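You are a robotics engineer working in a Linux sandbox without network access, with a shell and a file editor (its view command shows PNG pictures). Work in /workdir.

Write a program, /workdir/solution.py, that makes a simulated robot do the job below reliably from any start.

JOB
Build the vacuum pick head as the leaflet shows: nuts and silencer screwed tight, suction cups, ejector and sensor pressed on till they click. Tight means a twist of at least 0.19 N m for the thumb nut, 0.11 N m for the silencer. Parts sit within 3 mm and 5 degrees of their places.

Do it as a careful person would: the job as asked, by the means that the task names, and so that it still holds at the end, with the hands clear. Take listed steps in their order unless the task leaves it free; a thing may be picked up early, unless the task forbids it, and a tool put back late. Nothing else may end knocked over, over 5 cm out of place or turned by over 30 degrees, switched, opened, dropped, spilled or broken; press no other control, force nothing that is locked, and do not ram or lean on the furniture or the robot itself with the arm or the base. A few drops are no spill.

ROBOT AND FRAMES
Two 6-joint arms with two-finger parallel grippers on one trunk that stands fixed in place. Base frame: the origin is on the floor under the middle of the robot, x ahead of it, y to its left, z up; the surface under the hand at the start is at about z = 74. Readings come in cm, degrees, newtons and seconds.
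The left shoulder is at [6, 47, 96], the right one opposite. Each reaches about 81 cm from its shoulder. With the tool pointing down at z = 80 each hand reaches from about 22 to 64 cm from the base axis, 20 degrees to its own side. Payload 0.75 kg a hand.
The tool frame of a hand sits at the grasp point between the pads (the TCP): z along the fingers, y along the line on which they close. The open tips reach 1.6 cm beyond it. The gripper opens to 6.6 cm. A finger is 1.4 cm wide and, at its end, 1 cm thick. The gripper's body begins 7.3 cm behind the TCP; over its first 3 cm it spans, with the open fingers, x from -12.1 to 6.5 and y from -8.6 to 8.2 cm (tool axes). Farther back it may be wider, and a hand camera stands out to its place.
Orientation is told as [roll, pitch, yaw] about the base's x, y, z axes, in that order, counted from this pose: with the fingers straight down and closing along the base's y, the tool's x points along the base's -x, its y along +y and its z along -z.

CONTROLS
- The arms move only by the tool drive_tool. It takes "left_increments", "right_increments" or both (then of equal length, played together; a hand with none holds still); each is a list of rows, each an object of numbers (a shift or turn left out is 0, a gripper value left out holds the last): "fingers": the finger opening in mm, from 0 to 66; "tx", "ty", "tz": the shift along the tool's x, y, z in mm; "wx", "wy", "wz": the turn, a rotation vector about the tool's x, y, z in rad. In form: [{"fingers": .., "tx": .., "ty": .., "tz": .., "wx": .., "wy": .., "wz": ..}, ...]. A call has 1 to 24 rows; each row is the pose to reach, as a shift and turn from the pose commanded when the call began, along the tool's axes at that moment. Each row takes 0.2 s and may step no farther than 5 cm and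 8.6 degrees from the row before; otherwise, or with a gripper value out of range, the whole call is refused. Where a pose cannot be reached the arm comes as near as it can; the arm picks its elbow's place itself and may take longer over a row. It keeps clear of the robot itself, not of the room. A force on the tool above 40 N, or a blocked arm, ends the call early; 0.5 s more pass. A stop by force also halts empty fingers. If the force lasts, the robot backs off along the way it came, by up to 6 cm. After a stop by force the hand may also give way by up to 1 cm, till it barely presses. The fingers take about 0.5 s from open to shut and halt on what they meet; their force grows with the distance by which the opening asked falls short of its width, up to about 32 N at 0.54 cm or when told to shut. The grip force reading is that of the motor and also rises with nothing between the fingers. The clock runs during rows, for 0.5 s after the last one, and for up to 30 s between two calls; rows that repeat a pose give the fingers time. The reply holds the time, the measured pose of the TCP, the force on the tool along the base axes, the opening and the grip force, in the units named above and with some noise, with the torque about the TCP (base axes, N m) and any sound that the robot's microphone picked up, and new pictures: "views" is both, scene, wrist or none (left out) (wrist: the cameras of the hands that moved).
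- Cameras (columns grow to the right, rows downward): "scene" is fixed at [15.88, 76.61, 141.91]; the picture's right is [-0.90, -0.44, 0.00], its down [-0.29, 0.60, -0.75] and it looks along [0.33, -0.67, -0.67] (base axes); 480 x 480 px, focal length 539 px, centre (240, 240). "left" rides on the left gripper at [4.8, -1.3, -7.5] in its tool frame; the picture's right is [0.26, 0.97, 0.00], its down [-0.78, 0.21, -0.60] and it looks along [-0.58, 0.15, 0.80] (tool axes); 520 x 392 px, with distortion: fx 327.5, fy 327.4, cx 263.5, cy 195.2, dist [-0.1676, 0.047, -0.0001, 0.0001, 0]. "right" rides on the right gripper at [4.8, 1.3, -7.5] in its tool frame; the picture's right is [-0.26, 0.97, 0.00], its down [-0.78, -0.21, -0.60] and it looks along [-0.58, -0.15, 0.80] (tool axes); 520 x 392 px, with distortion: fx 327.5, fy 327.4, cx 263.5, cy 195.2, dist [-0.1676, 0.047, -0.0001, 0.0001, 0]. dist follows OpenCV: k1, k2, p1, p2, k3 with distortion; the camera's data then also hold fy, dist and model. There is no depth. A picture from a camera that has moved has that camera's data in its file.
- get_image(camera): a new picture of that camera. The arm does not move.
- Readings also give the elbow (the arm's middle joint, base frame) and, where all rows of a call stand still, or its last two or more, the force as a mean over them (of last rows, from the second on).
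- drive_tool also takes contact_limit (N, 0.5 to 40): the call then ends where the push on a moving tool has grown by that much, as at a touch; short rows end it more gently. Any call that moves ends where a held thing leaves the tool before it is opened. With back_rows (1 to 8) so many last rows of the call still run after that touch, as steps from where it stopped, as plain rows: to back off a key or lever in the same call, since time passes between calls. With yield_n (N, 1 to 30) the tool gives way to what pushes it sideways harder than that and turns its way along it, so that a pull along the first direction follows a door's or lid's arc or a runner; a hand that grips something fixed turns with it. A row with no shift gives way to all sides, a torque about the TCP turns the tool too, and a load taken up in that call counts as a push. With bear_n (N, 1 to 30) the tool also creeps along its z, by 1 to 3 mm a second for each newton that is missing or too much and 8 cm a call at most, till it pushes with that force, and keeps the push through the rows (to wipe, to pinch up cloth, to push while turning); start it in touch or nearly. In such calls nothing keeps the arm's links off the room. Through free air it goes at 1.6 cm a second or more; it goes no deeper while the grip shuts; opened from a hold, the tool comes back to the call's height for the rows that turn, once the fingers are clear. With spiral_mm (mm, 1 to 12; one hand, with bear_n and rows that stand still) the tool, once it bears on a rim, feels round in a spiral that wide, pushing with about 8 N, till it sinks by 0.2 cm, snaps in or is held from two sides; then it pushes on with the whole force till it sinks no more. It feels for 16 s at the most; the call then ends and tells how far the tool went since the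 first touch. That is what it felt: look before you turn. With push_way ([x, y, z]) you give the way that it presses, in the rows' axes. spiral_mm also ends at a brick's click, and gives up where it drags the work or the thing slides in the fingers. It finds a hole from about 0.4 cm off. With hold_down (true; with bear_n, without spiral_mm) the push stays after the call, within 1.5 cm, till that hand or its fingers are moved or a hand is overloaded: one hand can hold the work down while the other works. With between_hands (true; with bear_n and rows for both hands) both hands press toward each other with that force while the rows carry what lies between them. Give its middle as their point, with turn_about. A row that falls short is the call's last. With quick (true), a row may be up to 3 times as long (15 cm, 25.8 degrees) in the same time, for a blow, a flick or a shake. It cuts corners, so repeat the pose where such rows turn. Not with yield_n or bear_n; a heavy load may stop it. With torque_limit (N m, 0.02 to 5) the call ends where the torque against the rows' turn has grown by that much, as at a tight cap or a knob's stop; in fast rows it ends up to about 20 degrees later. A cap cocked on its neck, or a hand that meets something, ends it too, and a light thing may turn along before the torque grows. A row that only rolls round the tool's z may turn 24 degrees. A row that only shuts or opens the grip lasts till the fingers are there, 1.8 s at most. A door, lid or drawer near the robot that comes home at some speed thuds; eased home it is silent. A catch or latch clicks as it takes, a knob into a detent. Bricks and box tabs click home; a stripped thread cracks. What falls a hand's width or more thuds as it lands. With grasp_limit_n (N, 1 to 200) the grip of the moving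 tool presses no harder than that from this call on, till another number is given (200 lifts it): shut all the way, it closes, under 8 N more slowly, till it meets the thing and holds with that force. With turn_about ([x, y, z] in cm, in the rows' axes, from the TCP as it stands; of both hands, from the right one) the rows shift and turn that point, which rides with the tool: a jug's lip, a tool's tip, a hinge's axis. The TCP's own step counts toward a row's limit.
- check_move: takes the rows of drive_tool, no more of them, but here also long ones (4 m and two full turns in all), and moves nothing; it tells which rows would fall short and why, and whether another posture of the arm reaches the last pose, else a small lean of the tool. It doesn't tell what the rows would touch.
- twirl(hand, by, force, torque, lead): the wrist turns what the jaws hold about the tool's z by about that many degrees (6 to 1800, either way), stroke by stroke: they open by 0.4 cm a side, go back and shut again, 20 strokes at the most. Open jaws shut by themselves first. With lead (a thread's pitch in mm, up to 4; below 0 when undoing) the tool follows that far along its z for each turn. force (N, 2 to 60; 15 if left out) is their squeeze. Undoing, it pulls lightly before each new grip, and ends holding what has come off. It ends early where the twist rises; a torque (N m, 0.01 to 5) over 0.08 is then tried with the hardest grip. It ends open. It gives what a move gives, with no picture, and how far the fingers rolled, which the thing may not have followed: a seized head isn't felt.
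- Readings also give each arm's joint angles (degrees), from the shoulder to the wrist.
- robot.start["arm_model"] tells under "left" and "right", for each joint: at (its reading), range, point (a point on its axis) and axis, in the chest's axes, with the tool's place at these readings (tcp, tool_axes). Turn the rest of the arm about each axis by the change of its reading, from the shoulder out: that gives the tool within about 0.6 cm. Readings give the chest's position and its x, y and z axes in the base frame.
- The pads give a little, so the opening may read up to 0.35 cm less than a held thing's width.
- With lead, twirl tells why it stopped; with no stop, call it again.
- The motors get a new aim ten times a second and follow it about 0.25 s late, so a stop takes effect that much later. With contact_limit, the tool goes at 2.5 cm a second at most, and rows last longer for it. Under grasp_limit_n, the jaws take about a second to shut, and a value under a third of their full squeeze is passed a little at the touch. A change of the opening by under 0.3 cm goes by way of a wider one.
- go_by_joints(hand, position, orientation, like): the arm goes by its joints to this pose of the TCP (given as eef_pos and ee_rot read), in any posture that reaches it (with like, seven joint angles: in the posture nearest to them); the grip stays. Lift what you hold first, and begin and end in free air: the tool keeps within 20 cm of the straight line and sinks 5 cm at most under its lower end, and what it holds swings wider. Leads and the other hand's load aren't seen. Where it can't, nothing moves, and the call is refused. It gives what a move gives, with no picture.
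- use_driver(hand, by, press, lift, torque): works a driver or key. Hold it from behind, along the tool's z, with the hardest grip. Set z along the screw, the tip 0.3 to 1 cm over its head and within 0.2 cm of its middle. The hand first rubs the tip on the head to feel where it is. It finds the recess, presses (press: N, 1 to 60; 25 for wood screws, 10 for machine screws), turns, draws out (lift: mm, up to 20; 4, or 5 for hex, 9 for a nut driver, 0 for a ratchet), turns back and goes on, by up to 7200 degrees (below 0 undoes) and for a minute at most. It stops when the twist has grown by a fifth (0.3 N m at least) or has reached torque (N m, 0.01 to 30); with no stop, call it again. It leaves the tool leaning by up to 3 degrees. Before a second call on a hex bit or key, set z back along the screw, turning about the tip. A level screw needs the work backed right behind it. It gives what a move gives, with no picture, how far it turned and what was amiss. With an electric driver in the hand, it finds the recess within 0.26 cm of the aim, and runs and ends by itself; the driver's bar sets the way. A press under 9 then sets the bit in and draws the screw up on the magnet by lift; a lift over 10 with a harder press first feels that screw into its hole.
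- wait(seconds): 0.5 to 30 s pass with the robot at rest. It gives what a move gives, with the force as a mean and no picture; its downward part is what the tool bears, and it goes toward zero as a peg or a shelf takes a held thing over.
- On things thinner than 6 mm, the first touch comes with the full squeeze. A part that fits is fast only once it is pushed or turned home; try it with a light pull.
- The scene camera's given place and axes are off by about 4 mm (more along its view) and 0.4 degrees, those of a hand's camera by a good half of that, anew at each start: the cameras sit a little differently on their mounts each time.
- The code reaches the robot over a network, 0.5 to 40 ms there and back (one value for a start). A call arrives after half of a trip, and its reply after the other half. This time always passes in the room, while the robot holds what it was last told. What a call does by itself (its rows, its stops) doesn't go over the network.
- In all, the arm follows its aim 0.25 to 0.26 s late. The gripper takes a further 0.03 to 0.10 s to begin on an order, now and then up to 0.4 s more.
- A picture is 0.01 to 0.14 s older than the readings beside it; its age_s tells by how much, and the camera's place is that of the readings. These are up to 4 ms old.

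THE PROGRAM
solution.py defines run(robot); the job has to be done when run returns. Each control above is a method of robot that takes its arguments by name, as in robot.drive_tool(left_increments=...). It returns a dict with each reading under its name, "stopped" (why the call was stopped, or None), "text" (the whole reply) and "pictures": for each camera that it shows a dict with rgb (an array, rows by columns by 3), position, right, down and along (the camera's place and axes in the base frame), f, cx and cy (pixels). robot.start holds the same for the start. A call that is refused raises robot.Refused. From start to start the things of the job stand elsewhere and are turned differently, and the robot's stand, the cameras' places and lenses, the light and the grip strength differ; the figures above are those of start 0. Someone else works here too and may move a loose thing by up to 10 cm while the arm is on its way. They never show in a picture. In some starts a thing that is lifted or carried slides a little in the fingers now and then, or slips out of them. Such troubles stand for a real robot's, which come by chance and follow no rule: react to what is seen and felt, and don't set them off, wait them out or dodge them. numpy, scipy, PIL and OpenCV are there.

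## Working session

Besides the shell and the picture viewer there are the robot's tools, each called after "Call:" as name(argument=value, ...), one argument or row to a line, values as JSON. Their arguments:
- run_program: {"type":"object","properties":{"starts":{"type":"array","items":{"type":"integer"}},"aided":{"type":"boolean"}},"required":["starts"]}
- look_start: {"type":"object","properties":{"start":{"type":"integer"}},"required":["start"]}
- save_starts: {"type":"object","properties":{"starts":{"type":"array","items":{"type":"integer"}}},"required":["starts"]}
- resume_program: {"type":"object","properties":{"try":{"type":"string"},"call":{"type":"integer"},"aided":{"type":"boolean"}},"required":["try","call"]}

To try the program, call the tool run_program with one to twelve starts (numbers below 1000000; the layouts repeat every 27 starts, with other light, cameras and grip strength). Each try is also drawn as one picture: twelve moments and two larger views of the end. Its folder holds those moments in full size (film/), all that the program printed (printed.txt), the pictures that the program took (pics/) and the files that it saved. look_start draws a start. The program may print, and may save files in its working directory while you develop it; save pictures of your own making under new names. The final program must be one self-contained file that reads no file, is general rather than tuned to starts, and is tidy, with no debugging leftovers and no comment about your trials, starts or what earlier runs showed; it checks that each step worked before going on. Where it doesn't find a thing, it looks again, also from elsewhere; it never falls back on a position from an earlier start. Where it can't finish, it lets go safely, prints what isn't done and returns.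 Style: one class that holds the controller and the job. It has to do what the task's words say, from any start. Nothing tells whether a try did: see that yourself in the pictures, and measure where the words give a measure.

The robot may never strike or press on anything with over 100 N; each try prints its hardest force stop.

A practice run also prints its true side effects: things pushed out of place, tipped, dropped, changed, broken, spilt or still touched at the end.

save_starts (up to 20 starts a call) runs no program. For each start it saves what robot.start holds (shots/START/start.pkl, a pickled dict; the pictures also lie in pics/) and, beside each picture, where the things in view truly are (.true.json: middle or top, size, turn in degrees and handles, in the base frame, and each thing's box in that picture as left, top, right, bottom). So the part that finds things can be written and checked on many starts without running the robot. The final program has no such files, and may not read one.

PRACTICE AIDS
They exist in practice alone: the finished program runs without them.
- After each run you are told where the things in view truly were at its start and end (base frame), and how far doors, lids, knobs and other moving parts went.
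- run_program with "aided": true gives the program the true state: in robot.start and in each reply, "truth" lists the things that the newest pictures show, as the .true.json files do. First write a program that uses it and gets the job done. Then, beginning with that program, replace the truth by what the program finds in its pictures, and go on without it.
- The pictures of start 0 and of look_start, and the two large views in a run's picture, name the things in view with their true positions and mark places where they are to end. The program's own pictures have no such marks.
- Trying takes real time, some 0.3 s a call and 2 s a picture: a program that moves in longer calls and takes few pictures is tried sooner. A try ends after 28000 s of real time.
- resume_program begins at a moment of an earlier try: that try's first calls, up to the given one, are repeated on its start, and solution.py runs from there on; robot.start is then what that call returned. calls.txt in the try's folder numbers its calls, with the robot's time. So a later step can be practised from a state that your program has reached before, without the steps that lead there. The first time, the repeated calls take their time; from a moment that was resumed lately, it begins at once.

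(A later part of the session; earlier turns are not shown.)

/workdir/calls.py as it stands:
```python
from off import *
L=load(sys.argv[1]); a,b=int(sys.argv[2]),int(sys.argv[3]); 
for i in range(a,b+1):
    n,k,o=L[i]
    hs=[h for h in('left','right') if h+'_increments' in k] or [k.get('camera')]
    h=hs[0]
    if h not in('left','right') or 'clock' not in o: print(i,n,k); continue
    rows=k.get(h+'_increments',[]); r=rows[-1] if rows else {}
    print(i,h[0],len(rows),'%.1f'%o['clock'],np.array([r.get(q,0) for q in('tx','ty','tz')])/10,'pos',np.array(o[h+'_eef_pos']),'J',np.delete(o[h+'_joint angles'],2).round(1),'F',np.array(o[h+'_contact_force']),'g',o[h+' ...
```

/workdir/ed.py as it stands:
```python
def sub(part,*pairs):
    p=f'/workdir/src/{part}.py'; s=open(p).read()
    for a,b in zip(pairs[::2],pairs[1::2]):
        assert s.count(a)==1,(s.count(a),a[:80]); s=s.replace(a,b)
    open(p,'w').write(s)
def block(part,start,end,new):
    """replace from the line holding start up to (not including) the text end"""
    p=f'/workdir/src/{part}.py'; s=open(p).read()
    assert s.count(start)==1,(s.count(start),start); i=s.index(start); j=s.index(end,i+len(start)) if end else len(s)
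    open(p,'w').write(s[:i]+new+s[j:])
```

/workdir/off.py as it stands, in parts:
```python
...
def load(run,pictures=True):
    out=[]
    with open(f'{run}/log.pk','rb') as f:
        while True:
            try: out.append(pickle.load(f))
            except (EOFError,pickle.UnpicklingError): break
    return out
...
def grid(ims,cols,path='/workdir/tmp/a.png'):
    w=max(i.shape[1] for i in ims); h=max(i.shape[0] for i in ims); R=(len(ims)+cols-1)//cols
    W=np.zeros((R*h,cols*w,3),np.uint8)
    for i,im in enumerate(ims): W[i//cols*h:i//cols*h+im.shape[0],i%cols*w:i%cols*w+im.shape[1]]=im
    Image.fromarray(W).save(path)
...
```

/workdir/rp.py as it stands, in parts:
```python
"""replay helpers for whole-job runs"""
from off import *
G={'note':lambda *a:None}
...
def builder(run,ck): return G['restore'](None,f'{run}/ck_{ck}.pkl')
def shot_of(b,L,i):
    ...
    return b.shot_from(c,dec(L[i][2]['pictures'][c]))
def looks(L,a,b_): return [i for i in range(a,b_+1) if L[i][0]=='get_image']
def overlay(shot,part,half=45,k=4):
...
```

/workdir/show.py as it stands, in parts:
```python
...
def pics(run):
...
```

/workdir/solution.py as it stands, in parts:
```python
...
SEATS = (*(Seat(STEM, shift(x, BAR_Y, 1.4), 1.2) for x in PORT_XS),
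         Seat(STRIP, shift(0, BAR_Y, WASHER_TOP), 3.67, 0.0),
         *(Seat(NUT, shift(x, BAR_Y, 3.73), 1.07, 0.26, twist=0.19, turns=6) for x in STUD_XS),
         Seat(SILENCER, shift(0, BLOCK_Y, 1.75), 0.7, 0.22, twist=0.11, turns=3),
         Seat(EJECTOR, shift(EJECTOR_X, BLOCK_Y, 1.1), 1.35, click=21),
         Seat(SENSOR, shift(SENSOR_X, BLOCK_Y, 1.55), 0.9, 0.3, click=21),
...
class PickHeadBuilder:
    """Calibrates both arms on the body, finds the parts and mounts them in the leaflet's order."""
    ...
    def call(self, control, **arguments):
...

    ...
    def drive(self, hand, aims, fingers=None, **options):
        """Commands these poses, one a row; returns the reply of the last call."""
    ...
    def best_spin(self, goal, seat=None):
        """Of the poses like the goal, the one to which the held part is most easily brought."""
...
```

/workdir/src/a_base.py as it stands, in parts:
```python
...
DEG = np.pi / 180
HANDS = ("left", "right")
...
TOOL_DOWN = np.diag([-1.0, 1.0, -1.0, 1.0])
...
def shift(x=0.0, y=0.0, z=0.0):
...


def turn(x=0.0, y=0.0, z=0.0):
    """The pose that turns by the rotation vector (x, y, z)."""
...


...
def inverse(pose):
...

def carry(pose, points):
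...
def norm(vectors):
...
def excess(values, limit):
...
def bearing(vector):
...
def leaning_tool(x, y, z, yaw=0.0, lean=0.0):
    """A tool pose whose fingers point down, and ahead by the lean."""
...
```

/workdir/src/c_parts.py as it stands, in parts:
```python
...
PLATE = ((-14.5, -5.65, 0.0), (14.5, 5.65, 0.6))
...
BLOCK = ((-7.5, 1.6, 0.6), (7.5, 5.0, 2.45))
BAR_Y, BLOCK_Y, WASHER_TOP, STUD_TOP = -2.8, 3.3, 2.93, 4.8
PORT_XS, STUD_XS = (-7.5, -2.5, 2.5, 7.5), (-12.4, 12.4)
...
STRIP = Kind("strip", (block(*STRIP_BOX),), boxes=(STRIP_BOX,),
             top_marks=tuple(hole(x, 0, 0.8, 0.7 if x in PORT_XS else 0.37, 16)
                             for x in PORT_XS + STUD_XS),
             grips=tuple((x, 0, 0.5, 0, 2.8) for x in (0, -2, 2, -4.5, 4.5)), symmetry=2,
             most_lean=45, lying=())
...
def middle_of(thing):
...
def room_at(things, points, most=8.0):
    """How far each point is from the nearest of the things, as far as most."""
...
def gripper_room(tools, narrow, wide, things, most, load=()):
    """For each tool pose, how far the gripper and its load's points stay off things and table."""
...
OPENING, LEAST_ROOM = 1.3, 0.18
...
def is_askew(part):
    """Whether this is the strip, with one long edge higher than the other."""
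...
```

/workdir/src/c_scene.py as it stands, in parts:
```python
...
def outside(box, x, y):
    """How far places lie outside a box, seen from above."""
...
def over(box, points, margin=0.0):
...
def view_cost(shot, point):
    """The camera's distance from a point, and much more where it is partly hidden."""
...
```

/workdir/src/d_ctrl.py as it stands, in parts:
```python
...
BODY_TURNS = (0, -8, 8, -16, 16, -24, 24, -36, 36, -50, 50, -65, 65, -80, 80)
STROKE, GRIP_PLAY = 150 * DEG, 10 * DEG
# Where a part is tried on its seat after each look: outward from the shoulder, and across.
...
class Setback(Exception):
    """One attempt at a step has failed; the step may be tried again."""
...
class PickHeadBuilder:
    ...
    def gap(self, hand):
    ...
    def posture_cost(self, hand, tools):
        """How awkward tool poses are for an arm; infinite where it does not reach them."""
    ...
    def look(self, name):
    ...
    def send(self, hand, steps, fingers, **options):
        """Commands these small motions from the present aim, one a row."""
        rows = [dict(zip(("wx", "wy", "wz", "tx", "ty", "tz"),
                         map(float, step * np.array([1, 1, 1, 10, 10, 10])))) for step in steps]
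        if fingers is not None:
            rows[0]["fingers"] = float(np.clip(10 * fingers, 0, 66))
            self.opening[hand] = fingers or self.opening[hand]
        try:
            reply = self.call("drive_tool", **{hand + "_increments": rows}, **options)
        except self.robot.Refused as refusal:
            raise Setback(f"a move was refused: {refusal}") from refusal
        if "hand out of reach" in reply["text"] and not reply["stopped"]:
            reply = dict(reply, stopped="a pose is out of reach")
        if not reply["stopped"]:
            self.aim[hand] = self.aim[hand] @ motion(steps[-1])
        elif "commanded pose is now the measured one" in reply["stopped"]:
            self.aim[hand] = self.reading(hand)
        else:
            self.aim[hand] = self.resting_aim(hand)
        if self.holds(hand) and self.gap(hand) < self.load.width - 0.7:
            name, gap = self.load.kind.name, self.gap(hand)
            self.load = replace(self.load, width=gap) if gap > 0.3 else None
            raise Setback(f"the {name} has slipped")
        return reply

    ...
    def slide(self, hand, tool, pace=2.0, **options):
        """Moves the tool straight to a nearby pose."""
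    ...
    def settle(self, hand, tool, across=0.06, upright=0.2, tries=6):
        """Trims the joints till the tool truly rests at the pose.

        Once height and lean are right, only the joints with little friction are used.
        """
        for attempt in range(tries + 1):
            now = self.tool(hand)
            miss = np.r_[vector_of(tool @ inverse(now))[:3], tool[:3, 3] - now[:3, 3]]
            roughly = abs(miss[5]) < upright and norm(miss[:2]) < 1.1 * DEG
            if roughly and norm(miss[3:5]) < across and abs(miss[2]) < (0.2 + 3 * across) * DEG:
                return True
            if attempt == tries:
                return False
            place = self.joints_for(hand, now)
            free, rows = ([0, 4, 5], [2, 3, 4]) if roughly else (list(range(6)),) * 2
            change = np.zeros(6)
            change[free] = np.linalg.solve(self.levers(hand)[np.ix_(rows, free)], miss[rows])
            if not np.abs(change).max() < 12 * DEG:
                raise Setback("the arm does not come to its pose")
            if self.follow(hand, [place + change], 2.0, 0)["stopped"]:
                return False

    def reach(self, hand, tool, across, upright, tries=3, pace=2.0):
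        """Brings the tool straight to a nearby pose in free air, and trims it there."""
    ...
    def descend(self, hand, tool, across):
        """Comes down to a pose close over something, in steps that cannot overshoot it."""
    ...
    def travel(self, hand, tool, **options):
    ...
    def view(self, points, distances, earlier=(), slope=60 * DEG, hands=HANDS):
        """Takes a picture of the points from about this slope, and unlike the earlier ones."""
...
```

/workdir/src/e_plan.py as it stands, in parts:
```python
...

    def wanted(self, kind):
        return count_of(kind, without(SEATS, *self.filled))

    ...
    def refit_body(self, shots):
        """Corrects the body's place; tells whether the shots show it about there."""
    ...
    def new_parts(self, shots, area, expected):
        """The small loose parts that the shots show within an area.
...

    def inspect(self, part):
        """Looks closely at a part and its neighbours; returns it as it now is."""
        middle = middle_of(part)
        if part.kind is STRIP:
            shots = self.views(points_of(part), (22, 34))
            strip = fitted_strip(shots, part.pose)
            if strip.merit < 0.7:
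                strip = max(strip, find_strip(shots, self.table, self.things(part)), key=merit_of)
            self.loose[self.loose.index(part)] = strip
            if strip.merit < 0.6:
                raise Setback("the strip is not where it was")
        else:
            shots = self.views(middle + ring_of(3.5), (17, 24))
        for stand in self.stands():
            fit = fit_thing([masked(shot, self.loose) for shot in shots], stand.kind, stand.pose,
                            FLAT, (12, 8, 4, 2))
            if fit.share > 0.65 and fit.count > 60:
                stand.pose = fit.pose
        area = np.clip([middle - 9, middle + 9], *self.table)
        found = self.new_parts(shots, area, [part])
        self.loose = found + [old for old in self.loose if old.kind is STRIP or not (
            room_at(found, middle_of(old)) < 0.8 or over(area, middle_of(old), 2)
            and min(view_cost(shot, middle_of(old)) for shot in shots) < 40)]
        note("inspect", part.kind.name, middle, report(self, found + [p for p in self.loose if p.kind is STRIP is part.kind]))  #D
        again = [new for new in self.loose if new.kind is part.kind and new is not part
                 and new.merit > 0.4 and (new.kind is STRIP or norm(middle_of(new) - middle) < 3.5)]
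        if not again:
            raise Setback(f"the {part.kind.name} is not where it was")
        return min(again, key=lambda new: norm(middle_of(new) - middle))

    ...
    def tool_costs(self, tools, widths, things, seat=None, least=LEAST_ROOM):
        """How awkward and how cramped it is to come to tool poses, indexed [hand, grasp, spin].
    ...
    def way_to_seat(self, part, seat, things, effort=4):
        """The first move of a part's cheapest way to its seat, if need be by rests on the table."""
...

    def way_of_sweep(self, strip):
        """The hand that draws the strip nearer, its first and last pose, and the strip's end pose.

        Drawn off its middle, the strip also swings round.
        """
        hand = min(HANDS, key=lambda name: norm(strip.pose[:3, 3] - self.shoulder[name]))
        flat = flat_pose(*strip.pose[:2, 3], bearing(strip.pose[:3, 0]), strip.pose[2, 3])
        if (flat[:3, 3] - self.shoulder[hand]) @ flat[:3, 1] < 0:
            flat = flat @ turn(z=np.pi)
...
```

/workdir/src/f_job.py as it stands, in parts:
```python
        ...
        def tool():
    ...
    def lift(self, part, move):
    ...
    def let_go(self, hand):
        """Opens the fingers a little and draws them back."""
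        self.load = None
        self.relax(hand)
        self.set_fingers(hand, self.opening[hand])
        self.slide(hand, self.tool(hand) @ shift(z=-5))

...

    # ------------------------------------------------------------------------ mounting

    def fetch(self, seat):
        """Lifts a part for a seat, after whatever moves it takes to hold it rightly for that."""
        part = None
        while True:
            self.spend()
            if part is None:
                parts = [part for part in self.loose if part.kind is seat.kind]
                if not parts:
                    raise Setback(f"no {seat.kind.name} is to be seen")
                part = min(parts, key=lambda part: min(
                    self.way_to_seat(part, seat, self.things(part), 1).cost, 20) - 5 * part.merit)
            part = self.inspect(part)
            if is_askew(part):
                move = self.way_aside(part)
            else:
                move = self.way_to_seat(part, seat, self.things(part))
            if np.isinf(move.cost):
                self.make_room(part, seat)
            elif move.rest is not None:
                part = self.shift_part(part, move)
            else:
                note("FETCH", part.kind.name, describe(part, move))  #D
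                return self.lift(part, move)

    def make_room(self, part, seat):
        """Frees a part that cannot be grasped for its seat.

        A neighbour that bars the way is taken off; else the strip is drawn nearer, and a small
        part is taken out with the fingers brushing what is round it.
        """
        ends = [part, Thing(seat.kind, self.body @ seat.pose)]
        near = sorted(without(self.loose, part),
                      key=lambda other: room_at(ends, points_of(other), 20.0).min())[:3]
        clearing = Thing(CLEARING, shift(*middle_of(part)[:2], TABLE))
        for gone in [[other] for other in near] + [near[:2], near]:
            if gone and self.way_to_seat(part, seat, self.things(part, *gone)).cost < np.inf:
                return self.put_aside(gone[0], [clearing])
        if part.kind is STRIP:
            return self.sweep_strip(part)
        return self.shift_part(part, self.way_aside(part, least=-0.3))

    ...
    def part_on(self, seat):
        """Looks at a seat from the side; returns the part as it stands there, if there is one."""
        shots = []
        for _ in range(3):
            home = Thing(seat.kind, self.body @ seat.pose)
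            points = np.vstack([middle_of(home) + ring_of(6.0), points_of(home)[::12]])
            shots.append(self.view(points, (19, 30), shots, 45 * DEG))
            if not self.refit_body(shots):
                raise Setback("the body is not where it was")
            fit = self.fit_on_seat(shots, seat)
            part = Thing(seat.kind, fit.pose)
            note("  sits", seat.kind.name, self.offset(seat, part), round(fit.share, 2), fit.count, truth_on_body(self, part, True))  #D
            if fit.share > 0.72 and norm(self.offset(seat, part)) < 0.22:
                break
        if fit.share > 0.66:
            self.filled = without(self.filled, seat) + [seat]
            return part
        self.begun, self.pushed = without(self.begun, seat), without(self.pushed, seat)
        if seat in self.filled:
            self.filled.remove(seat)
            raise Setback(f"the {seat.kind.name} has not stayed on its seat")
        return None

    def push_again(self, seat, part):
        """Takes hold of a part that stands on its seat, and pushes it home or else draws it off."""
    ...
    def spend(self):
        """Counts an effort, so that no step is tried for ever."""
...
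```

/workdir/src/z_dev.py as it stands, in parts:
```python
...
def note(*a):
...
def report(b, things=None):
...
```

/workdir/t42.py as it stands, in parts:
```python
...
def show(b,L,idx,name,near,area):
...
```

```bash
cd /workdir && cat > t63.py <<'E'
from rp import *
run=sys.argv[1]; name=sys.argv[2]; a=int(sys.argv[3])
L=load(run); seen={}
for i,(n,k,o) in enumerate(L):
    if i<a or not o.get('pictures'): continue
    for t in o.get('truth') or []:
        if t['name']==name: seen.setdefault((tuple(np.round(t['centre'],0).tolist()),t['tilt']//10*10),[]).append(i)
for k,v in seen.items(): print(k,len(v),v[:12])
print([ (t['name'],t['centre'],t['yaw']) for t in L[0][2]['truth'] if 'body' in t['name']])
E
python3 t63.py runs/034_start201 "thumb nut" 482; python3 t63.py runs/034_start184 "thumb nut" 300;  grep -a -E "DROP|SETBACK|SOUND|second|FETCH nut|SHIFT nut" runs/034_start184/notes.txt | cut -c1-170 | head -40
```

```text
((45.0, -13.0, 76.0), 120) 105 [485, 487, 489, 491, 493, 495, 498, 500, 502, 504, 506, 508]
((53.0, -17.0, 78.0), 0) 105 [485, 487, 489, 491, 493, 495, 498, 500, 502, 504, 506, 508]
[('pick head body', [43.6, -10.0, 76.4], 176.0)]
((27.0, -19.0, 75.0), 0) 26 [314, 316, 318, 320, 323, 325, 328, 337, 339, 343, 348, 350]
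((34.0, -14.0, 75.0), 0) 6 [314, 316, 318, 320, 323, 325]
((28.0, -4.0, 78.0), 0) 1 [328]
((28.0, -4.0, 75.0), 0) 5 [337, 339, 343, 348, 350]
((26.0, 10.0, 83.0), 0) 1 [353]
((26.0, 10.0, 79.0), 0) 6 [362, 369, 376, 381, 386, 392]
((26.0, 10.0, 78.0), 0) 213 [397, 402, 413, 416, 418, 420, 423, 425, 431, 433, 435, 437]
((27.0, -20.0, 75.0), 0) 1 [425]
((36.0, -9.0, 75.0), 90) 9 [435, 450, 457, 459, 461, 463, 465, 467, 470]
((36.0, -9.0, 75.0), 80) 1 [472]
((32.0, -14.0, 79.0), 90) 1 [475]
((32.0, -14.0, 75.0), 90) 32 [484, 486, 488, 497, 510, 519, 521, 523, 530, 532, 545, 576]
((29.0, -13.0, 75.0), 180) 7 [605, 607, 620, 629, 631, 633, 637]
((28.0, -13.0, 75.0), 170) 1 [639]
((31.0, -14.0, 79.0), 80) 1 [642]
((28.0, -24.0, 78.0), 0) 1 [696]
((28.0, -24.0, 75.0), 0) 5 [705, 707, 709, 712, 714]
((45.0, -7.0, 83.0), 0) 1 [717]
((45.0, -7.0, 79.0), 0) 4 [728, 737, 747, 753]
((44.0, -8.0, 79.0), 0) 15 [759, 769, 771, 780, 782, 784, 791, 793, 795, 797, 802, 804]
((44.0, -8.0, 78.0), 0) 65 [840, 858, 866, 887, 890, 892, 894, 897, 899, 902, 911, 913]
[('pick head body', [39.3, 5.5, 76.4], 9.0)]
[245] DROP strip [ 55.74 -23.61  86.6 ] 7 18 on body [31.73 -9.28 14.32]
[247] SETBACK the strip has slipped 
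[318] SHIFT nut right cost 6.2 lean 0/0 grip [0.  0.  2.2] -> [28. -4. 74.] 1.0
[339] FETCH nut left cost 1.5 lean 0/0 grip [0.  0.  2.2] -> seat
[418] FETCH nut right cost 1.5 lean 0/0 grip [0.  0.  2.2] -> seat
[427] DROP nut [ 30.42 -16.03  83.58] 2 8 on body [  7.76 -19.98  11.81]
[428] SOUND ['heard: thud']
[429] SETBACK the nut has slipped 
[454] second pass nut nut(36,-9,0.4 t40 m0.75) nut(66,-10,1.0 t87 m0.56) nut(33,-64,0.5 t48 m0.48) nut(59,-65,1.1 t83 m0.45)
[465] second pass nut nut(36,-9,1.3 t91 m0.67)
[465] SHIFT nut right cost 22.4 lean 90/1 grip [0.   0.9  0.75] -> [ 31.25 -14.    75.27] 0.0
[486] SHIFT nut right cost 15.0 lean 90/7 grip [0.   1.25 0.95] -> [ 31.25 -14.    75.27] 0.0
[488] SETBACK the nut is not where it was 
[516] second pass nut nut(32,-14,1.2 t88 m0.82) nut(28,-64,0.5 t44 m0.59) nut(78,-64,0.5 t43 m0.49) nut(55,-64,-0.1 m0.48)
[521] FETCH nut right cost 1.5 lean 0/0 grip [0.  0.  2.2] -> seat
[523] SETBACK the nut is not where it was 
[551] second pass nut nut(48,-64,0.4 t50 m0.62) nut(32,-14,1.5 t97 m0.62) nut(39,59,1.1 t78 m0.48) nut(46,59,0.5 t46 m0.45)
[556] second pass nut 
[556] SETBACK the nut is not where it was 
[582] second pass nut nut(32,-14,1.2 t88 m0.78) nut(33,-63,-0.0 m0.55) nut(60,29,0.0 m0.38) nut(57,-31,1.3 t89 m0.37)
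[586] second pass nut nut(32,-14,1.2 t83 m0.70)
[586] SHIFT nut right cost 9.0 lean 38/46 grip [0.   0.76 1.94] -> [ 28. -24.  74.] 1.0
[596] DROP nut [ 30.63 -16.92  80.85] 9 23 on body [  9.8  -19.56   8.46]
[598] SETBACK the nut has slipped 
[631] second pass nut nut(29,-13,1.6 t180 m0.84)
[631] SHIFT nut right cost 23.7 lean 142/38 grip [ 0.76 -0.   -0.04] -> [ 32.   -14.75  75.27] 0.0
[655] second pass nut 
[655] SETBACK the nut is not where it was 
[680] second pass nut nut(32,-14,1.5 t100 m0.64) nut(48,-64,0.5 t49 m0.61) nut(45,-64,0.6 t53 m0.59) nut(72,-64,0.8 t53 m0.58)
[684] second pass nut nut(32,-14,1.2 t88 m0.71)
[684] SHIFT nut right cost 11.1 lean 45/43 grip [0.   0.88 1.83] -> [ 28. -24.  74.] 1.0
[707] FETCH nut right cost 1.5 lean 0/0 grip [0.  0.  2.2] -> seat
[759] SETBACK the nut is not where it was 
```

View /workdir/runs/034_start201/film.png

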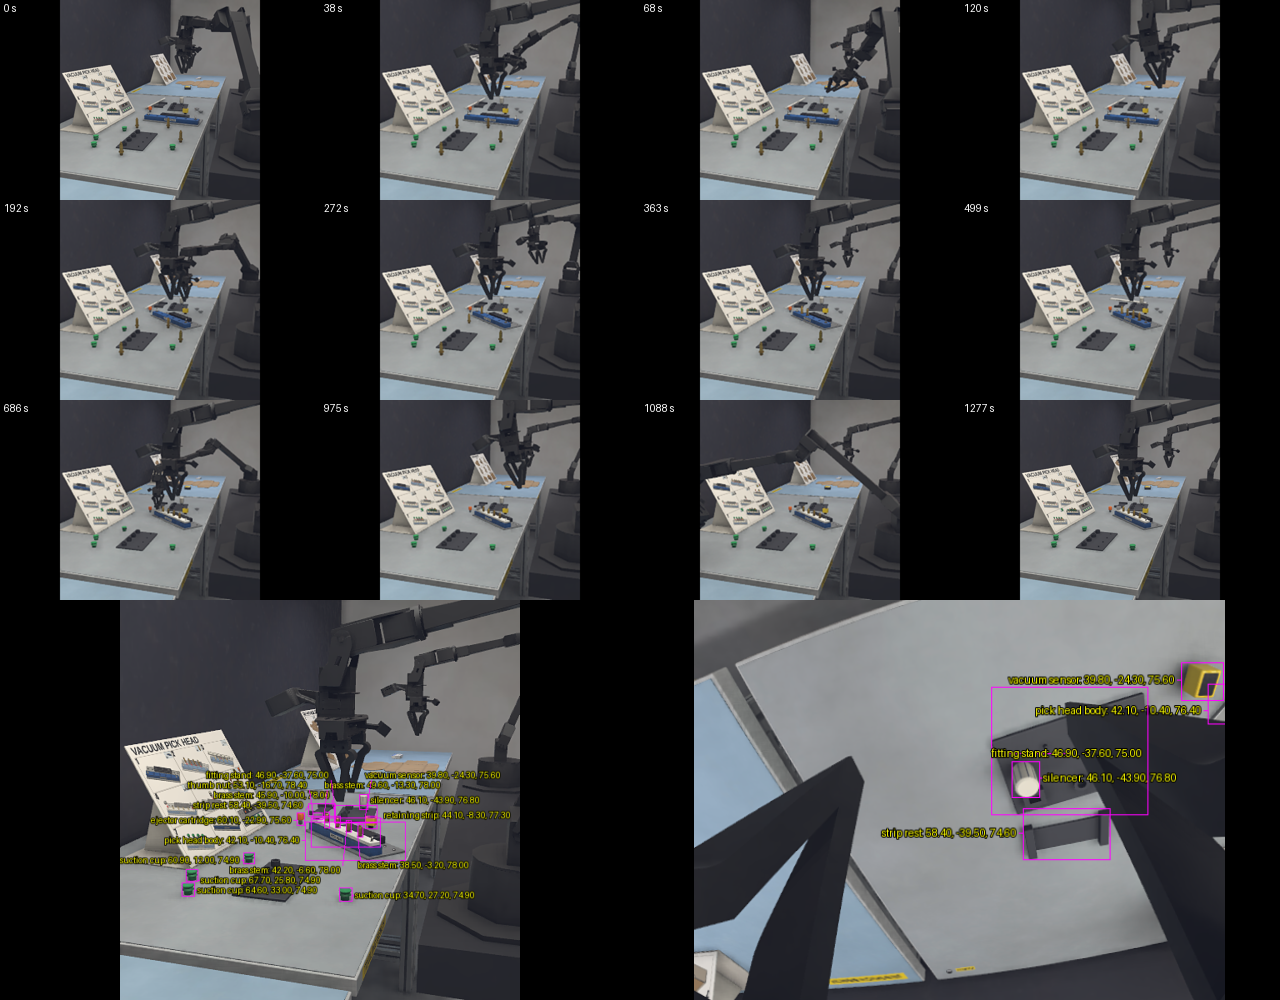

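```bash
cd /workdir && grep -a -n -A60 "DROP ejector" runs/034_start162/notes.txt | grep -a -v -E "survey|  body|sits" | cut -d- -f2- | cut -c1-210 | head -24; python3 t63.py runs/034_start162 "ejector cartridge" 600 | cut -c1-150
```

```text
0.87 87.15] 8 15 on body [-4.4  -1.57 16.7 ]
[599] SETBACK the ejector has slipped 
[634] inspect ejector [42.4   0.66 75.55] eje(42,1,1.6 t91 m0.80)
[634] SHIFT ejector left cost 15.6 lean 90/1 grip [0.   1.25 1.6 ] -> [35.13 21.13 74.95] 0.0
[636]   sight ejector [ 0.03 -0.01 -0.03] 0.9 85 0.9
[641] STOP drive_tool stopped in row 1 (left hand): the force on the tool passed its limit at 41 N (the readings are from after the stop); the commanded pose is now the mea
[641] SETBACK the hand did not get to its place 
[673] inspect ejector [42.01  0.48 75.51] eje(42,0,1.7 t89 m0.79)
[673] SHIFT ejector left cost 15.3 lean 90/1 grip [0.   1.25 1.6 ] -> [35.13 21.13 74.95] 0.0
[676]   sight ejector [-0.01  0.02 -0.07] 1.5 81 0.86
[680] STOP drive_tool stopped in row 1 (left hand): the force on the tool passed its limit at 47 N (the readings are from after the stop); the commanded pose is now the mea
[680] SETBACK the hand did not get to its place 
[712] inspect ejector [42.17  0.54 75.32] eje(42,0,1.7 t91 m0.77)
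[712] SHIFT ejector left cost 15.6 lean 90/1 grip [0.   1.25 1.6 ] -> [35.13 21.13 74.95] 0.0
[715]   sight ejector [ 0.02  0.01 -0.04] 1.6 93 0.96
[720] SETBACK the hand did not get to its place 
[752] inspect ejector [42.47  0.62 75.56] eje(42,0,1.7 t91 m0.74)
[752] SHIFT ejector left cost 15.4 lean 90/1 grip [0.   1.25 1.6 ] -> [35.13 21.13 74.95] 0.0
[755]   sight ejector [0.02 0.02 0.01] 1.5 84 0.87
[760] SETBACK the hand did not get to its place 
[793] inspect ejector [42.05  0.47 75.49] eje(42,0,1.7 t90 m0.79)
[793] SHIFT ejector left cost 15.7 lean 90/0 grip [0.   1.25 1.6 ] -> [35.13 21.13 74.95] 0.0
[796]   sight ejector [ 0.01 -0.01 -0.06] 1.1 85 0.9
[800] STOP drive_tool stopped in row 1 (left hand): the force on the tool passed its limit at 42 N (the readings are from after the stop); the commanded pose is now the mea
((42.0, 0.0, 76.0), 90) 123 [601, 603, 605, 607, 609, 611, 614, 616, 618, 620, 622, 624]
[('pick head body', [42.7, 2.8, 76.4], 79.0)]
```

```bash
cd /workdir && python3 calls.py runs/034_start162 636 641 | cut -c1-170; cat > t64.py <<'E'
from rp import *
run=sys.argv[1]; L=load(run); b=builder(run,sys.argv[2]); ims=[]
for i in map(int,sys.argv[3:]):
    while L[i][0]!='get_image': i-=1
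    s=shot_of(b,L,i); im=view(s); cv2.putText(im,str(i),(5,20),0,.6,(255,0,0),2); ims.append(im)
    t=G['_true']('ejector',(0,0,0)); print(i,carry(inverse(b.body),b.tool(s.hand)[:3,3]),t and (carry(inverse(b.body),t['centre']),t['tilt'],t['yaw']-bearing(b.body[:3,0])/DEG))
grid(ims,min(len(ims),3))
E
ls runs/034_start162/*.pkl | tr '\n' ' '; python3 t64.py runs/034_start162 7 632 634 636
```

```text
636 get_image {'camera': 'left'}
637 l 3 1013.9 [-0.02  0.28  3.35] pos [41.74  0.69 78.88] J [52.4 63.4 36.7  0.  81.4 32.3] F [ 2.9 -3.7  2.5] g 4.46  
638 l 5 1015.4 [-0.07  0.13  2.06] pos [41.88  0.6  78.2 ] J [52.3 63.4 38.  -0.1 79.3 32.8] F [ 0.2 -3.5 20.2] g 4.53  
639 l 1 1016.1 [0.1  0.1  0.98] pos [41.89  0.57 78.19] J [52.4 63.2 38.5 -0.2 78.7 33.1] F [-13.1  14.3  23.4] g 4.59  
640 l 1 1016.9 [0.18 0.16 1.04] pos [41.9   0.56 78.18] J [52.4 62.9 39.  -0.2 78.2 33.1] F [-3.6 -0.7 35.9] g 4.64  
641 l 1 1017.8 [ 0.03 -0.04  0.83] pos [41.8   0.42 78.22] J [52.5 62.9 39.  -0.2 78.2 33.3] F [ 4.2 -4.7  7. ] g 4.88 stopped in row 1 (left hand): the force on the tool
runs/034_start162/ck_0.pkl runs/034_start162/ck_1.pkl runs/034_start162/ck_2.pkl runs/034_start162/ck_3.pkl runs/034_start162/ck_4.pkl runs/034_start162/ck_5.pkl runs/034_start162/ck_6.pkl runs/034_start162/ck_7.pkl runs/034_start162/ck_cal.pkl 632 [-3.53  4.52 11.12] (array([-2.7 ,  0.19,  1.5 ]), 90, np.float64(78.26680648002792))
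634 [ 2.22 -0.04 13.26] (array([-2.7 ,  0.19,  1.5 ]), 90, np.float64(78.26680648002792))
636 [-2.82  0.06  7.74] (array([-2.7 ,  0.19,  1.5 ]), 90, np.float64(78.26680648002792))
```

View /workdir/tmp/a.png

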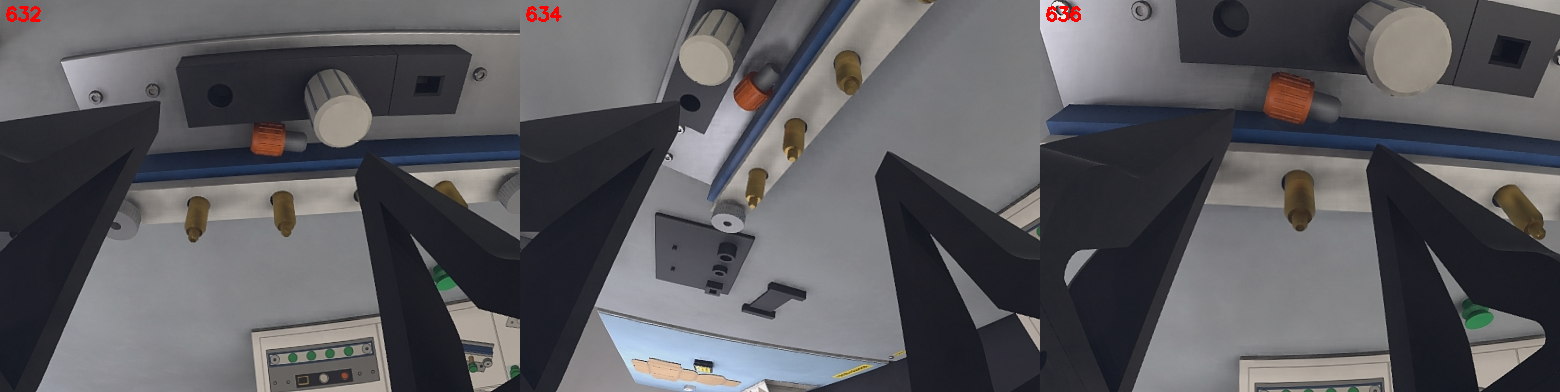

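```bash
cd /workdir && cat > t65.py <<'E'
from rp import *
n=0
for f in sorted(glob.glob('runs/0[23]*/ck_*.pkl')):
    if int(f[5:8])<29: continue
    try: b=G['restore'](None,f)
    except Exception as e: continue
    n+=1
    for p in b.loose:
        m=carry(inverse(b.body),middle_of(p))
        if outside(PLATE,*m[:2])<0: print(f[5:],p.kind.name,m,round(p.merit,2))
print(n)
E
python3 t65.py | awk '{print}' | cut -c1-100 | sort -u -k2 | head -20; grep -n "def leaning_tool" -A6 src/a_base.py; grep -n "REACH" src/a_base.py; grep -n "^def " src/a_base.py | tr '\n' ' '
```

```text
603
034_start171/ck_2.pkl stem [ 2.39 -0.03  1.06] 0.62
034_start171/ck_1.pkl stem [ 2.44 -0.05  1.06] 0.62
123:def leaning_tool(x, y, z, yaw=0.0, lean=0.0):
124-    """A tool pose whose fingers point down, and ahead by the lean."""
125-    return flat_pose(x, y, yaw, z) @ turn(y=-lean) @ TOOL_DOWN
126-
127-
128-# ---------------------------------------------------------------------------- arm kinematics
129-
131:UPRIGHT_REACH, LEANING_REACH = 58.5, 66.0
26:def shift(x=0.0, y=0.0, z=0.0): 32:def turn(x=0.0, y=0.0, z=0.0): 39:def motion(vector): 45:def vector_of(pose): 49:def inverse(pose): 56:def carry(pose, points): 60:def carry_all(poses, points): 65:def adjoint(pose): 73:def norm(vectors): 77:def unit(vectors): 82:def excess(values, limit): 86:def bearing(vector): 90:def angle_between(a, b): 94:def swing(a, b): 99:def twisted(pose, angle): 104:def flat_pose(x, y, yaw, z=TABLE): 108:def flat_poses(places): 118:def firmness(turns, shifts): 123:def leaning_tool(x, y, z, yaw=0.0, lean=0.0): 140:def arm_chain(shoulder, joints): 152:def arm_joints(shoulder, tools): 171:def joint_lead(joints, rising): 
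```

```bash
cd /workdir && cat > t66.py <<'E'
from off import *
for run in sorted(glob.glob('runs/03[04]_start*')):
    if not os.path.exists(run+'/log.pk'): continue
    F=[]
    for i,(n,k,o) in enumerate(load(run)):
        if n!='drive_tool': continue
        h='left' if 'left_increments' in k else 'right'
        if o[h+'_finger_force']<5 and o[h+'_eef_pos'][2]<86: F.append((np.linalg.norm(o[h+'_contact_force']),o[h+'_contact_force'][2],i))
    F=np.array(F); print(run[5:],len(F),np.percentile(F[:,0],[50,95,99,100]),np.percentile(F[:,1],[95,99,100]),int(F[F[:,1].argmax(),2]))
E
python3 t66.py
```

```text
030_start156 168 [ 4.73 14.08 15.14 15.96] [3.07 3.87 4.  ] 195
034_start162 249 [ 6.08 26.1  32.62 36.09] [22.48 28.86 35.9 ] 640
034_start165 204 [ 5.09 15.56 16.95 18.54] [3.1 3.6 3.8] 223
034_start169 177 [ 4.51 14.94 16.65 18.44] [3.14 3.87 4.1 ] 87
034_start171 253 [ 5.3  17.28 41.35 51.09] [ 4.36 37.28 49.5 ] 325
034_start172 218 [ 4.68 14.11 15.72 17.57] [3.2  3.77 4.1 ] 862
034_start184 263 [ 4.59 12.72 14.46 16.61] [3.2  4.24 9.2 ] 635
034_start201 115 [ 5.09 13.44 14.68 15.08] [4.98 6.47 6.9 ] 271
034_start202 167 [ 5.82 13.68 16.32 17.16] [ 3.57  9.57 12.  ] 742
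034_start204 80 [ 3.98 10.6  15.52 16.72] [3.1  3.52 3.6 ] 235
034_start206 215 [ 4.87 13.99 15.1  16.01] [ 3.33  6.06 11.9 ] 261
034_start207 214 [ 4.91 13.88 15.42 16.31] [3.   3.56 3.8 ] 508
034_start212 186 [ 5.01 14.37 16.47 17.74] [3.3 4.  4. ] 265
```

```bash
cd /workdir && python3 - <<'E'
from ed import *
sub('d_ctrl','''            if attempt == tries:
                return False
''','''            if attempt == tries or self.state[hand + "_contact_force"][2] > 14:
                return False
''')
sub('d_ctrl','''        Once height and lean are right, only the joints with little friction are used.
''','''        Once height and lean are right, only the joints with little friction are used. It gives
        up where something bears the hand.
''')
sub('c_parts','''BAR_Y, BLOCK_Y,''','''CHANNEL = ((-8.5, -1.0, 0.6), (8.5, 1.6, 2.45))
BAR_Y, BLOCK_Y,''')
sub('d_ctrl','''        self.load = None
        self.opening''','''        self.load, self.dropped = None, []
        self.opening''')
sub('d_ctrl','''            name, gap = self.load.kind.name, self.gap(hand)
            self.load = replace(self.load, width=gap) if gap > 0.3 else None
            raise Setback(f"the {name} has slipped")
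''','''            self.dropped.append(self.load.kind)
            self.load = replace(self.load, width=self.gap(hand)) if self.gap(hand) > 0.3 else None
            raise Setback(f"the {self.dropped[-1].name} has slipped")
''')
sub('e_plan','''    def wanted(self, kind):''','''    def lies_over(self, box, thing):
        """Whether a thing's middle lies over this piece of the body."""
        return over(box, carry(inverse(self.body), middle_of(thing)), -0.3)

    def wanted(self, kind):''')
sub('e_plan','''        area = np.clip([middle - 9, middle + 9], *self.table)
        found = self.new_parts(shots, area, [part])
        self.loose = found + [old for old in self.loose if old.kind is STRIP or not (
            room_at(found, middle_of(old)) < 0.8 or over(area, middle_of(old), 2)
            and min(view_cost(shot, middle_of(old)) for shot in shots) < 40)]
        note("inspect", part.kind.name, middle, report(self, found + [p for p in self.loose if p.kind is STRIP is part.kind]))  #D
''','''        self.renew_parts(shots, middle, [part])
        note("inspect", part.kind.name, middle, report(self, [p for p in self.loose if norm(middle_of(p) - middle) < 9]))  #D
''')
sub('e_plan','''    def inspect(self, part):''','''    def renew_parts(self, shots, middle, expected):
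        """Replaces what is known of the small parts round a place by what close shots show."""
        area = np.clip([middle - 9, middle + 9], *self.table)
        found = self.new_parts(shots, area, expected)
        self.loose = found + [old for old in self.loose if old.kind is STRIP or not (
            room_at(found, middle_of(old)) < 0.8 or over(area, middle_of(old), 2)
            and min(view_cost(shot, middle_of(old)) for shot in shots) < 40)]

    def inspect(self, part):''')
sub('e_plan','''    def way_of_sweep(self, strip):''','''    def way_through_channel(self, x, ways):
        """The hand, and its first and last pose, that push what lies at x out of the channel."""
        tips = TOOL_DOWN @ shift(-0.33, 0, -1.62)
        paths = np.array([
            [self.body @ shift(place, 0.3, 1.0) @ turn(across * DEG, along * DEG) @ face @ tips
             for place in np.linspace(x - 4.2 * way, 19 * way, 16)]
            for way, across, along in product(ways, range(-8, 9, 4), range(-30, 31, 10))
            for face in (turn(z=90 * DEG), turn(z=-90 * DEG))])
        things = self.things(*(part for part in self.loose if self.lies_over(CHANNEL, part)))
        costs = self.tool_costs(paths, np.full(len(paths), -OPENING), things, least=0).max(2)
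        hand, best = np.unravel_index(costs.argmin(), costs.shape)
        note("CHANNEL", x, ways, costs.min(), HANDS[hand], carry(inverse(self.body), paths[best, [0, -3], :3, 3]))  #D
        if np.isinf(costs.min()):
            raise Setback("the body's channel cannot be cleared")
        return HANDS[hand], paths[best, 0], paths[best, -3]

    def way_of_sweep(self, strip):''')
sub('f_job','''    # ------------------------------------------------------------------------ mounting
''','''    def clear_channel(self, x, ways):
        """Pushes what lies between bar and block off the body, with the fingers' shut tips."""
        hand, start, end = self.way_through_channel(x, ways)
        self.travel(hand, shift(z=7) @ start, fingers=0.1)
        before = self.body
        self.refit_body([self.look(hand)])
        start, end = self.body @ inverse(before) @ np.array([start, end])
        self.reach(hand, shift(z=2) @ start, 0.1, 0.2)
        self.descend(hand, start, 0.15)
        self.slide(hand, end, 1.0)
        note("  cleared", carry(inverse(self.body), self.tool(hand)[:3, 3]), self.state[hand + "_contact_force"])  #D
        self.slide(hand, shift(z=7) @ self.tool(hand))

    # ------------------------------------------------------------------------ mounting

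    def choose_part(self, seat):
        """The handiest part for a seat, as a close look shows it; one on the body goes first.

        A part that has been dropped and is not found may lie unseen in the body's channel.
        """
        def cost(part):
            way = min(self.way_to_seat(part, seat, self.things(part), 1).cost, 20)
            return way - part.merit * (40 if self.lies_over(PLATE, part) else 5)

        parts = [part for part in self.loose if part.kind is seat.kind]
        try:
            if not parts:
                raise Setback(f"no {seat.kind.name} is to be seen")
            return self.inspect(min(parts, key=cost))
        except Setback:
            if seat.kind in self.dropped:
                self.clear_channel(0, [(-1) ** self.surveys])
            raise
''')
sub('f_job','''        part = None
        while True:
            self.spend()
            if part is None:
                parts = [part for part in self.loose if part.kind is seat.kind]
                if not parts:
                    raise Setback(f"no {seat.kind.name} is to be seen")
                part = min(parts, key=lambda part: min(
                    self.way_to_seat(part, seat, self.things(part), 1).cost, 20) - 5 * part.merit)
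            part = self.inspect(part)
            if is_askew(part):''','''        part = self.choose_part(seat)
        while True:
            self.spend()
            if is_askew(part):''')
sub('f_job','''                return self.lift(part, move)

''','''                return self.lift(part, move)
            part = self.inspect(part)

''')
sub('f_job','''        A neighbour that bars the way is taken off; else the strip is drawn nearer, and a small
        part is taken out with the fingers brushing what is round it.
        """
''','''        It is pushed out of the body's channel, or a neighbour that bars the way is taken off;
        else the strip is drawn nearer, and a small part is taken out with the fingers brushing
        what is round it.
        """
        if self.lies_over(CHANNEL, part):
            self.clear_channel(carry(inverse(self.body), middle_of(part))[0], (1, -1))
            raise Setback(f"the {part.kind.name} lay in the body's channel")
''')
sub('f_job','''        if seat in self.filled:
            self.filled.remove(seat)
            raise Setback(f"the {seat.kind.name} has not stayed on its seat")
        return None
''','''        if seat in self.filled:
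            self.filled.remove(seat)
            raise Setback(f"the {seat.kind.name} has not stayed on its seat")
        self.renew_parts(shots, middle_of(home), [])
        return None
''')
E
grep -n "def turn" -A6 src/a_base.py; sed -n '/def fetch/,/def insert/p' src/f_job.py
```

```text
32:def turn(x=0.0, y=0.0, z=0.0):
33-    """The pose that turns by the rotation vector (x, y, z)."""
34-    pose = np.eye(4)
35-    pose[:3, :3] = cv2.Rodrigues(np.array([x, y, z], float))[0]
36-    return pose
37-
38-
    def fetch(self, seat):
        """Lifts a part for a seat, after whatever moves it takes to hold it rightly for that."""
        part = self.choose_part(seat)
        while True:
            self.spend()
            if is_askew(part):
                move = self.way_aside(part)
            else:
                move = self.way_to_seat(part, seat, self.things(part))
            if np.isinf(move.cost):
                self.make_room(part, seat)
            elif move.rest is not None:
                part = self.shift_part(part, move)
            else:
                note("FETCH", part.kind.name, describe(part, move))  #D
                return self.lift(part, move)
            part = self.inspect(part)

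    def make_room(self, part, seat):
        """Frees a part that cannot be grasped for its seat.

        It is pushed out of the body's channel, or a neighbour that bars the way is taken off;
        else the strip is drawn nearer, and a small part is taken out with the fingers brushing
        what is round it.
        """
        if self.lies_over(CHANNEL, part):
            self.clear_channel(carry(inverse(self.body), middle_of(part))[0], (1, -1))
            raise Setback(f"the {part.kind.name} lay in the body's channel")
        ends = [part, Thing(seat.kind, self.body @ seat.pose)]
        near = sorted(without(self.loose, part),
                      key=lambda other: room_at(ends, points_of(other), 20.0).min())[:3]
        clearing = Thing(CLEARING, shift(*middle_of(part)[:2], TABLE))
        for gone in [[other] for other in near] + [near[:2], near]:
            if gone and self.way_to_seat(part, seat, self.things(part, *gone)).cost < np.inf:
                return self.put_aside(gone[0], [clearing])
        if part.kind is STRIP:
            return self.sweep_strip(part)
        return self.shift_part(part, self.way_aside(part, least=-0.3))

    def insert(self, seat):
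```

```bash
cd /workdir && cat > t67.py <<'E'
from rp import *
for run in sorted(glob.glob('runs/0[23][90]_start*')):
    out=[]
    for ck in ('1','5','8','12'):
        if not os.path.exists(f'{run}/ck_{ck}.pkl'): continue
        b=builder(run,ck); s=''
        for x,w in ((-5,(1,-1)),(0,(1,-1)),(5,(1,-1)),(0,(1,)),(0,(-1,))):
            t=time.time()
            try: h,a,e=b.way_through_channel(x,w); s+=h[0]
            except Setback: s+='-'
        out.append(s)
    print(run[5:],*out,round(time.time()-t,1),flush=True)
E
time python3 t67.py
```

```text
Traceback (most recent call last):
  File "/workdir/t67.py", line 12, in <module>
    print(run[5:],*out,round(time.time()-t,1),flush=True)
                                         ^
NameError: name 't' is not defined

real	0m0.608s
user	0m0.490s
sys	0m0.089s
```

```bash
cd /workdir && sed -i "s/^for run in/t=0\nfor run in/; s/print(run\[5:\]/out and print(run[5:]/; s#runs/0\[23\]\[90\]_start#runs/03[04]_start#" t67.py && time python3 t67.py
```

```text
030_start136 rrr-r rrr-r ----- ----- 0.4
030_start154 rrrr- rrrr- ----- ----- 0.4
030_start155 rrl-r rrl-r ----- ----- 0.4
030_start156 rrrrr rrrrr ----- ----- 0.5
030_start157 ----- ----- ----- ----- 0.5
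030_start159 lllrl lll-l ----- ----- 0.7
030_start160 llll- llll- ----- ----- 0.6
030_start161 lll-l lll-l ----- ----- 0.5
030_start170 --r-- lrrr- ----- ----- 0.5
030_start176 lll-l lll-l ----- ----- 0.5
030_start177 lllll lllll ----- ----- 0.5
030_start178 lrrr- l---- ----- ----- 0.5
034_start162 rlllr rlllr 0.4
034_start165 rrr-r rrr-r ----- ----- 0.5
034_start169 rrrrr rrrrr ----- ----- 0.4
034_start171 rrrrr rrrrr ----- ----- 0.6
034_start172 --r-- ----- ----- ----- 0.5
034_start184 lrrr- --r-- ----- ----- 0.5
034_start201 rrrrr rrrrr 0.3
034_start202 rrrr- rrrr- 0.3
034_start206 lrrr- lrrrl ----- ----- 0.5
034_start207 rrrr- rrrr- ----- ----- 0.5
034_start212 lrrr- lrrr- ----- ----- 0.4
real	4m20.184s
user	4m5.498s
sys	0m14.435s
```

```bash
cd /workdir && python3 - <<'E'
import re
s=open('src/e_plan.py').read()
a=s.index('    def way_through_channel'); b=s.index('    def way_of_sweep')
s=s[:a]+'''    def way_through_channel(self, x, ways):
        """The hand, and its first and last pose, that push what lies at x out of the channel.

        One finger runs in the channel, and the other one beyond the block or the bar.
        """
        paths = []
        for way, side, face, across, along in product(ways, (1, -1), (0, 180), (-4, 0, 4),
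                                                      range(-40, 41, 10)):
            tool = (shift(0, 0.3 + 0.15 * side, 1.0) @ turn(across * DEG, along * DEG)
                    @ leaning_tool(0, side * (STRADDLE / 2 + 0.3), 0, face * DEG)
                    @ shift(-0.33, 0, -1.62))
            path = [self.body @ shift(at) @ tool for at in np.linspace(x - 4.2 * way, 15 * way, 20)]
            paths.append([path[0] @ shift(z=-back) for back in (7, 4, 2)] + path)
        paths = np.array(paths)
        things = self.things(*(part for part in self.loose if self.lies_over(CHANNEL, part)))
        rooms = gripper_room(paths, STRADDLE, STRADDLE, things, 1.0).min(1)
        costs = np.array([self.posture_cost(hand, paths).max(1) for hand in HANDS])
        costs += np.where(rooms > 0.1, 20 * excess(0.5, rooms), np.inf)
        hand, best = np.unravel_index(costs.argmin(), costs.shape)
        note("CHANNEL", x, ways, costs.min(), rooms[best], HANDS[hand], carry(inverse(self.body), paths[best, [3, -1], :3, 3]))  #D
        if np.isinf(costs.min()):
            raise Setback("the body's channel cannot be cleared")
        return HANDS[hand], paths[best, 3], paths[best, -1]

'''+s[b:]
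open('src/e_plan.py','w').write(s)
from ed import *
sub('d_ctrl','STROKE, GRIP_PLAY = 150 * DEG, 10 * DEG','STROKE, GRIP_PLAY, STRADDLE = 150 * DEG, 10 * DEG, 5.4')
s=open('src/f_job.py').read()
a=s.index('    def clear_channel'); b=s.index('    # ------------------------------------------------------------------------ mounting')
s=s[:a]+'''    def clear_channel(self, x, ways):
        """Pushes what lies between bar and block off the body, with the tip of one finger."""
        hand, start, end = self.way_through_channel(x, ways)
        self.travel(hand, start @ shift(z=-7), fingers=STRADDLE)
        before = self.body
        self.refit_body([self.look(hand)])
        start, end = self.body @ inverse(before) @ np.array([start, end])
        for back in (2.5, 0.7, 0):
            self.reach(hand, start @ shift(z=-back), 0.13, 0.2, pace=1.0)
        self.slide(hand, end, 0.7)
        note("  cleared", carry(inverse(self.body), self.tool(hand)[:3, 3]), self.state[hand + "_contact_force"])  #D
        self.let_go(hand)

'''+s[b:]
open('src/f_job.py','w').write(s)
E
grep -n "def carry_all" -A4 src/a_base.py
cat > t67.py <<'E'
from rp import *
last=[None]; G['note']=lambda *a:last.__setitem__(0,a)
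for run in sorted(glob.glob('runs/03[04]_start*'))[int(sys.argv[1])::2]:
    out=[]
    for ck in ('1','5','8','12'):
        if not os.path.exists(f'{run}/ck_{ck}.pkl'): continue
        b=builder(run,ck); s=''
        for x,w in ((3,(1,-1)),(0,(1,)),(0,(-1,))):
            t=time.time()
            try: h,a,e=b.way_through_channel(x,w); s+=h[0]+'%d'%(10*last[0][4])
            except Setback: s+='--'
        out.append(s)
    out and print(run[5:],*out,round(time.time()-t,1),flush=True)
E
python3 t67.py 0 > tmp/o1 & python3 t67.py 1 > tmp/o2; wait; cat tmp/o1 tmp/o2
```

```text
60:def carry_all(poses, points):
61-    """The points as each of many poses carries them."""
62-    return points @ np.swapaxes(poses[..., :3, :3], -1, -2) + poses[..., None, :3, 3]
63-
64-
030_start136 r3r3r3 r4r3r4 r3r2r3 ------ 0.6
030_start155 r2l1r3 r2l1r3 r2l1r3 ------ 0.6
030_start157 r4r4l3 r4r4l3 l3l2l3 ------ 0.7
030_start160 l4l4l3 l4l4l3 l3l3-- --l1-- 0.7
030_start170 r4r4-- r4r4l2 r3r2-- ------ 0.6
030_start177 l4l3l4 l4l3l4 l3l3l3 ------ 0.6
034_start162 l3l3r2 l3l3l1 0.5
034_start169 r3r3r3 r3r3r3 r3r3r2 --r1-- 0.7
034_start172 l4l2l4 l4l2l4 l2--l2 ------ 0.6
034_start201 r4r4r4 r4r4r4 0.5
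034_start207 r4--r4 r3--r3 r3--r3 ------ 0.7
030_start154 r4r4r3 r4r4r4 r3r3r1 --r1-- 0.6
030_start156 r4r4r4 r4r4r4 r3r3r2 --r1r1 0.6
030_start159 l4l3l4 l4l3l4 l3l2l3 ------ 0.6
030_start161 l4l2l4 l4l2l4 l2--l2 ------ 0.6
030_start176 l4l2l4 l4l2l4 l2--l2 ------ 0.6
030_start178 r4r4l2 r4r4l2 r2r2-- ------ 0.6
034_start165 r3r2r3 r3r2r3 r3r2r3 ----r1 0.6
034_start171 r4r4r4 r4r4r4 r3r2r3 ------ 0.6
034_start184 r4r4l3 r4r4l3 l2--l3 ------ 0.7
034_start202 r4r4r2 r4r4r2 0.4
034_start206 r4r4l2 r4r4l3 r2r2-- ------ 0.6
034_start212 r4r3l4 r4r3l4 r3r2-- ------ 0.7
```

```bash
cd /workdir && python3 - <<'E'
from ed import *
sub('e_plan','''product(ways, (1, -1), (0, 180), (-4, 0, 4),
                                                      range(-40, 41, 10)):''','''product(ways, (1, -1), (0, 180), range(-8, 9, 4),
                                                      range(-40, 41, 10)):''')
E
cat > src/x_chan.py <<'E'


# ---- practice only: lets some carried parts fall over the body's channel, to try the recovery
import zlib
_drop = {}
_fetch, _init = PickHeadBuilder.fetch, PickHeadBuilder.__init__
def _new_init(self, robot):
    rng = _drop["rng"] = np.random.default_rng(zlib.crc32(robot.start["pictures"]["scene"]["rgb"].tobytes()))
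    _drop["seats"] = [int(rng.integers(0, 4)), int(rng.choice([5, 6, 6, 7])), int(rng.choice([8, 9, 10, 11, 12, 13]))]
    _init(self, robot)
def _new_fetch(self, seat):
    _fetch(self, seat)
    if SEATS.index(seat) in _drop["seats"]:
        _drop["seats"].remove(SEATS.index(seat)); rng = _drop["rng"]; hand = self.load.hand
        place = inverse(self.body) @ self.best_spin(self.body @ seat.pose, seat)
        for _ in range(30):
            goal = place.copy(); goal[:3, 3] = rng.uniform(-6.5, 6.5), rng.uniform(-0.5, 1.2), rng.uniform(8.5, 10)
            tool = self.body @ goal @ inverse(self.load.pose)
            if np.isfinite(self.posture_cost(hand, tool)): break
        else: return
        self.travel(hand, tool)
        note("DROP", self.load.kind.name, goal[:3, 3])
        self.call("drive_tool", **{hand + "_increments": [{"fingers": 10 * self.load.width + 6}] + [{"tx": 0}] * 3 + [{"fingers": 0}] + [{"tx": 0}] * 3})
        self.drive(hand, [self.aim[hand]])
PickHeadBuilder.fetch, PickHeadBuilder.__init__ = _new_fetch, _new_init
E
cat build.sh; ./build.sh dev x_chan; python3 -c "import ast;ast.parse(open('solution.py').read())"; cp -r src old/src_035
```

```text
#!/bin/bash
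# build.sh dev [extra parts] | final  -> solution.py
cd /workdir; out=solution.py; : > $out; mode=$1; shift
for p in a_base b_vision c_parts c_scene d_ctrl e_plan f_job "$@"; do cat src/$p.py >> $out; done
if [ "$mode" = final ]; then sed -i '/#D$/d' $out; else cat src/z_dev.py >> $out; fi
python3 -m py_compile $out && wc -l $out
2738 solution.py
```

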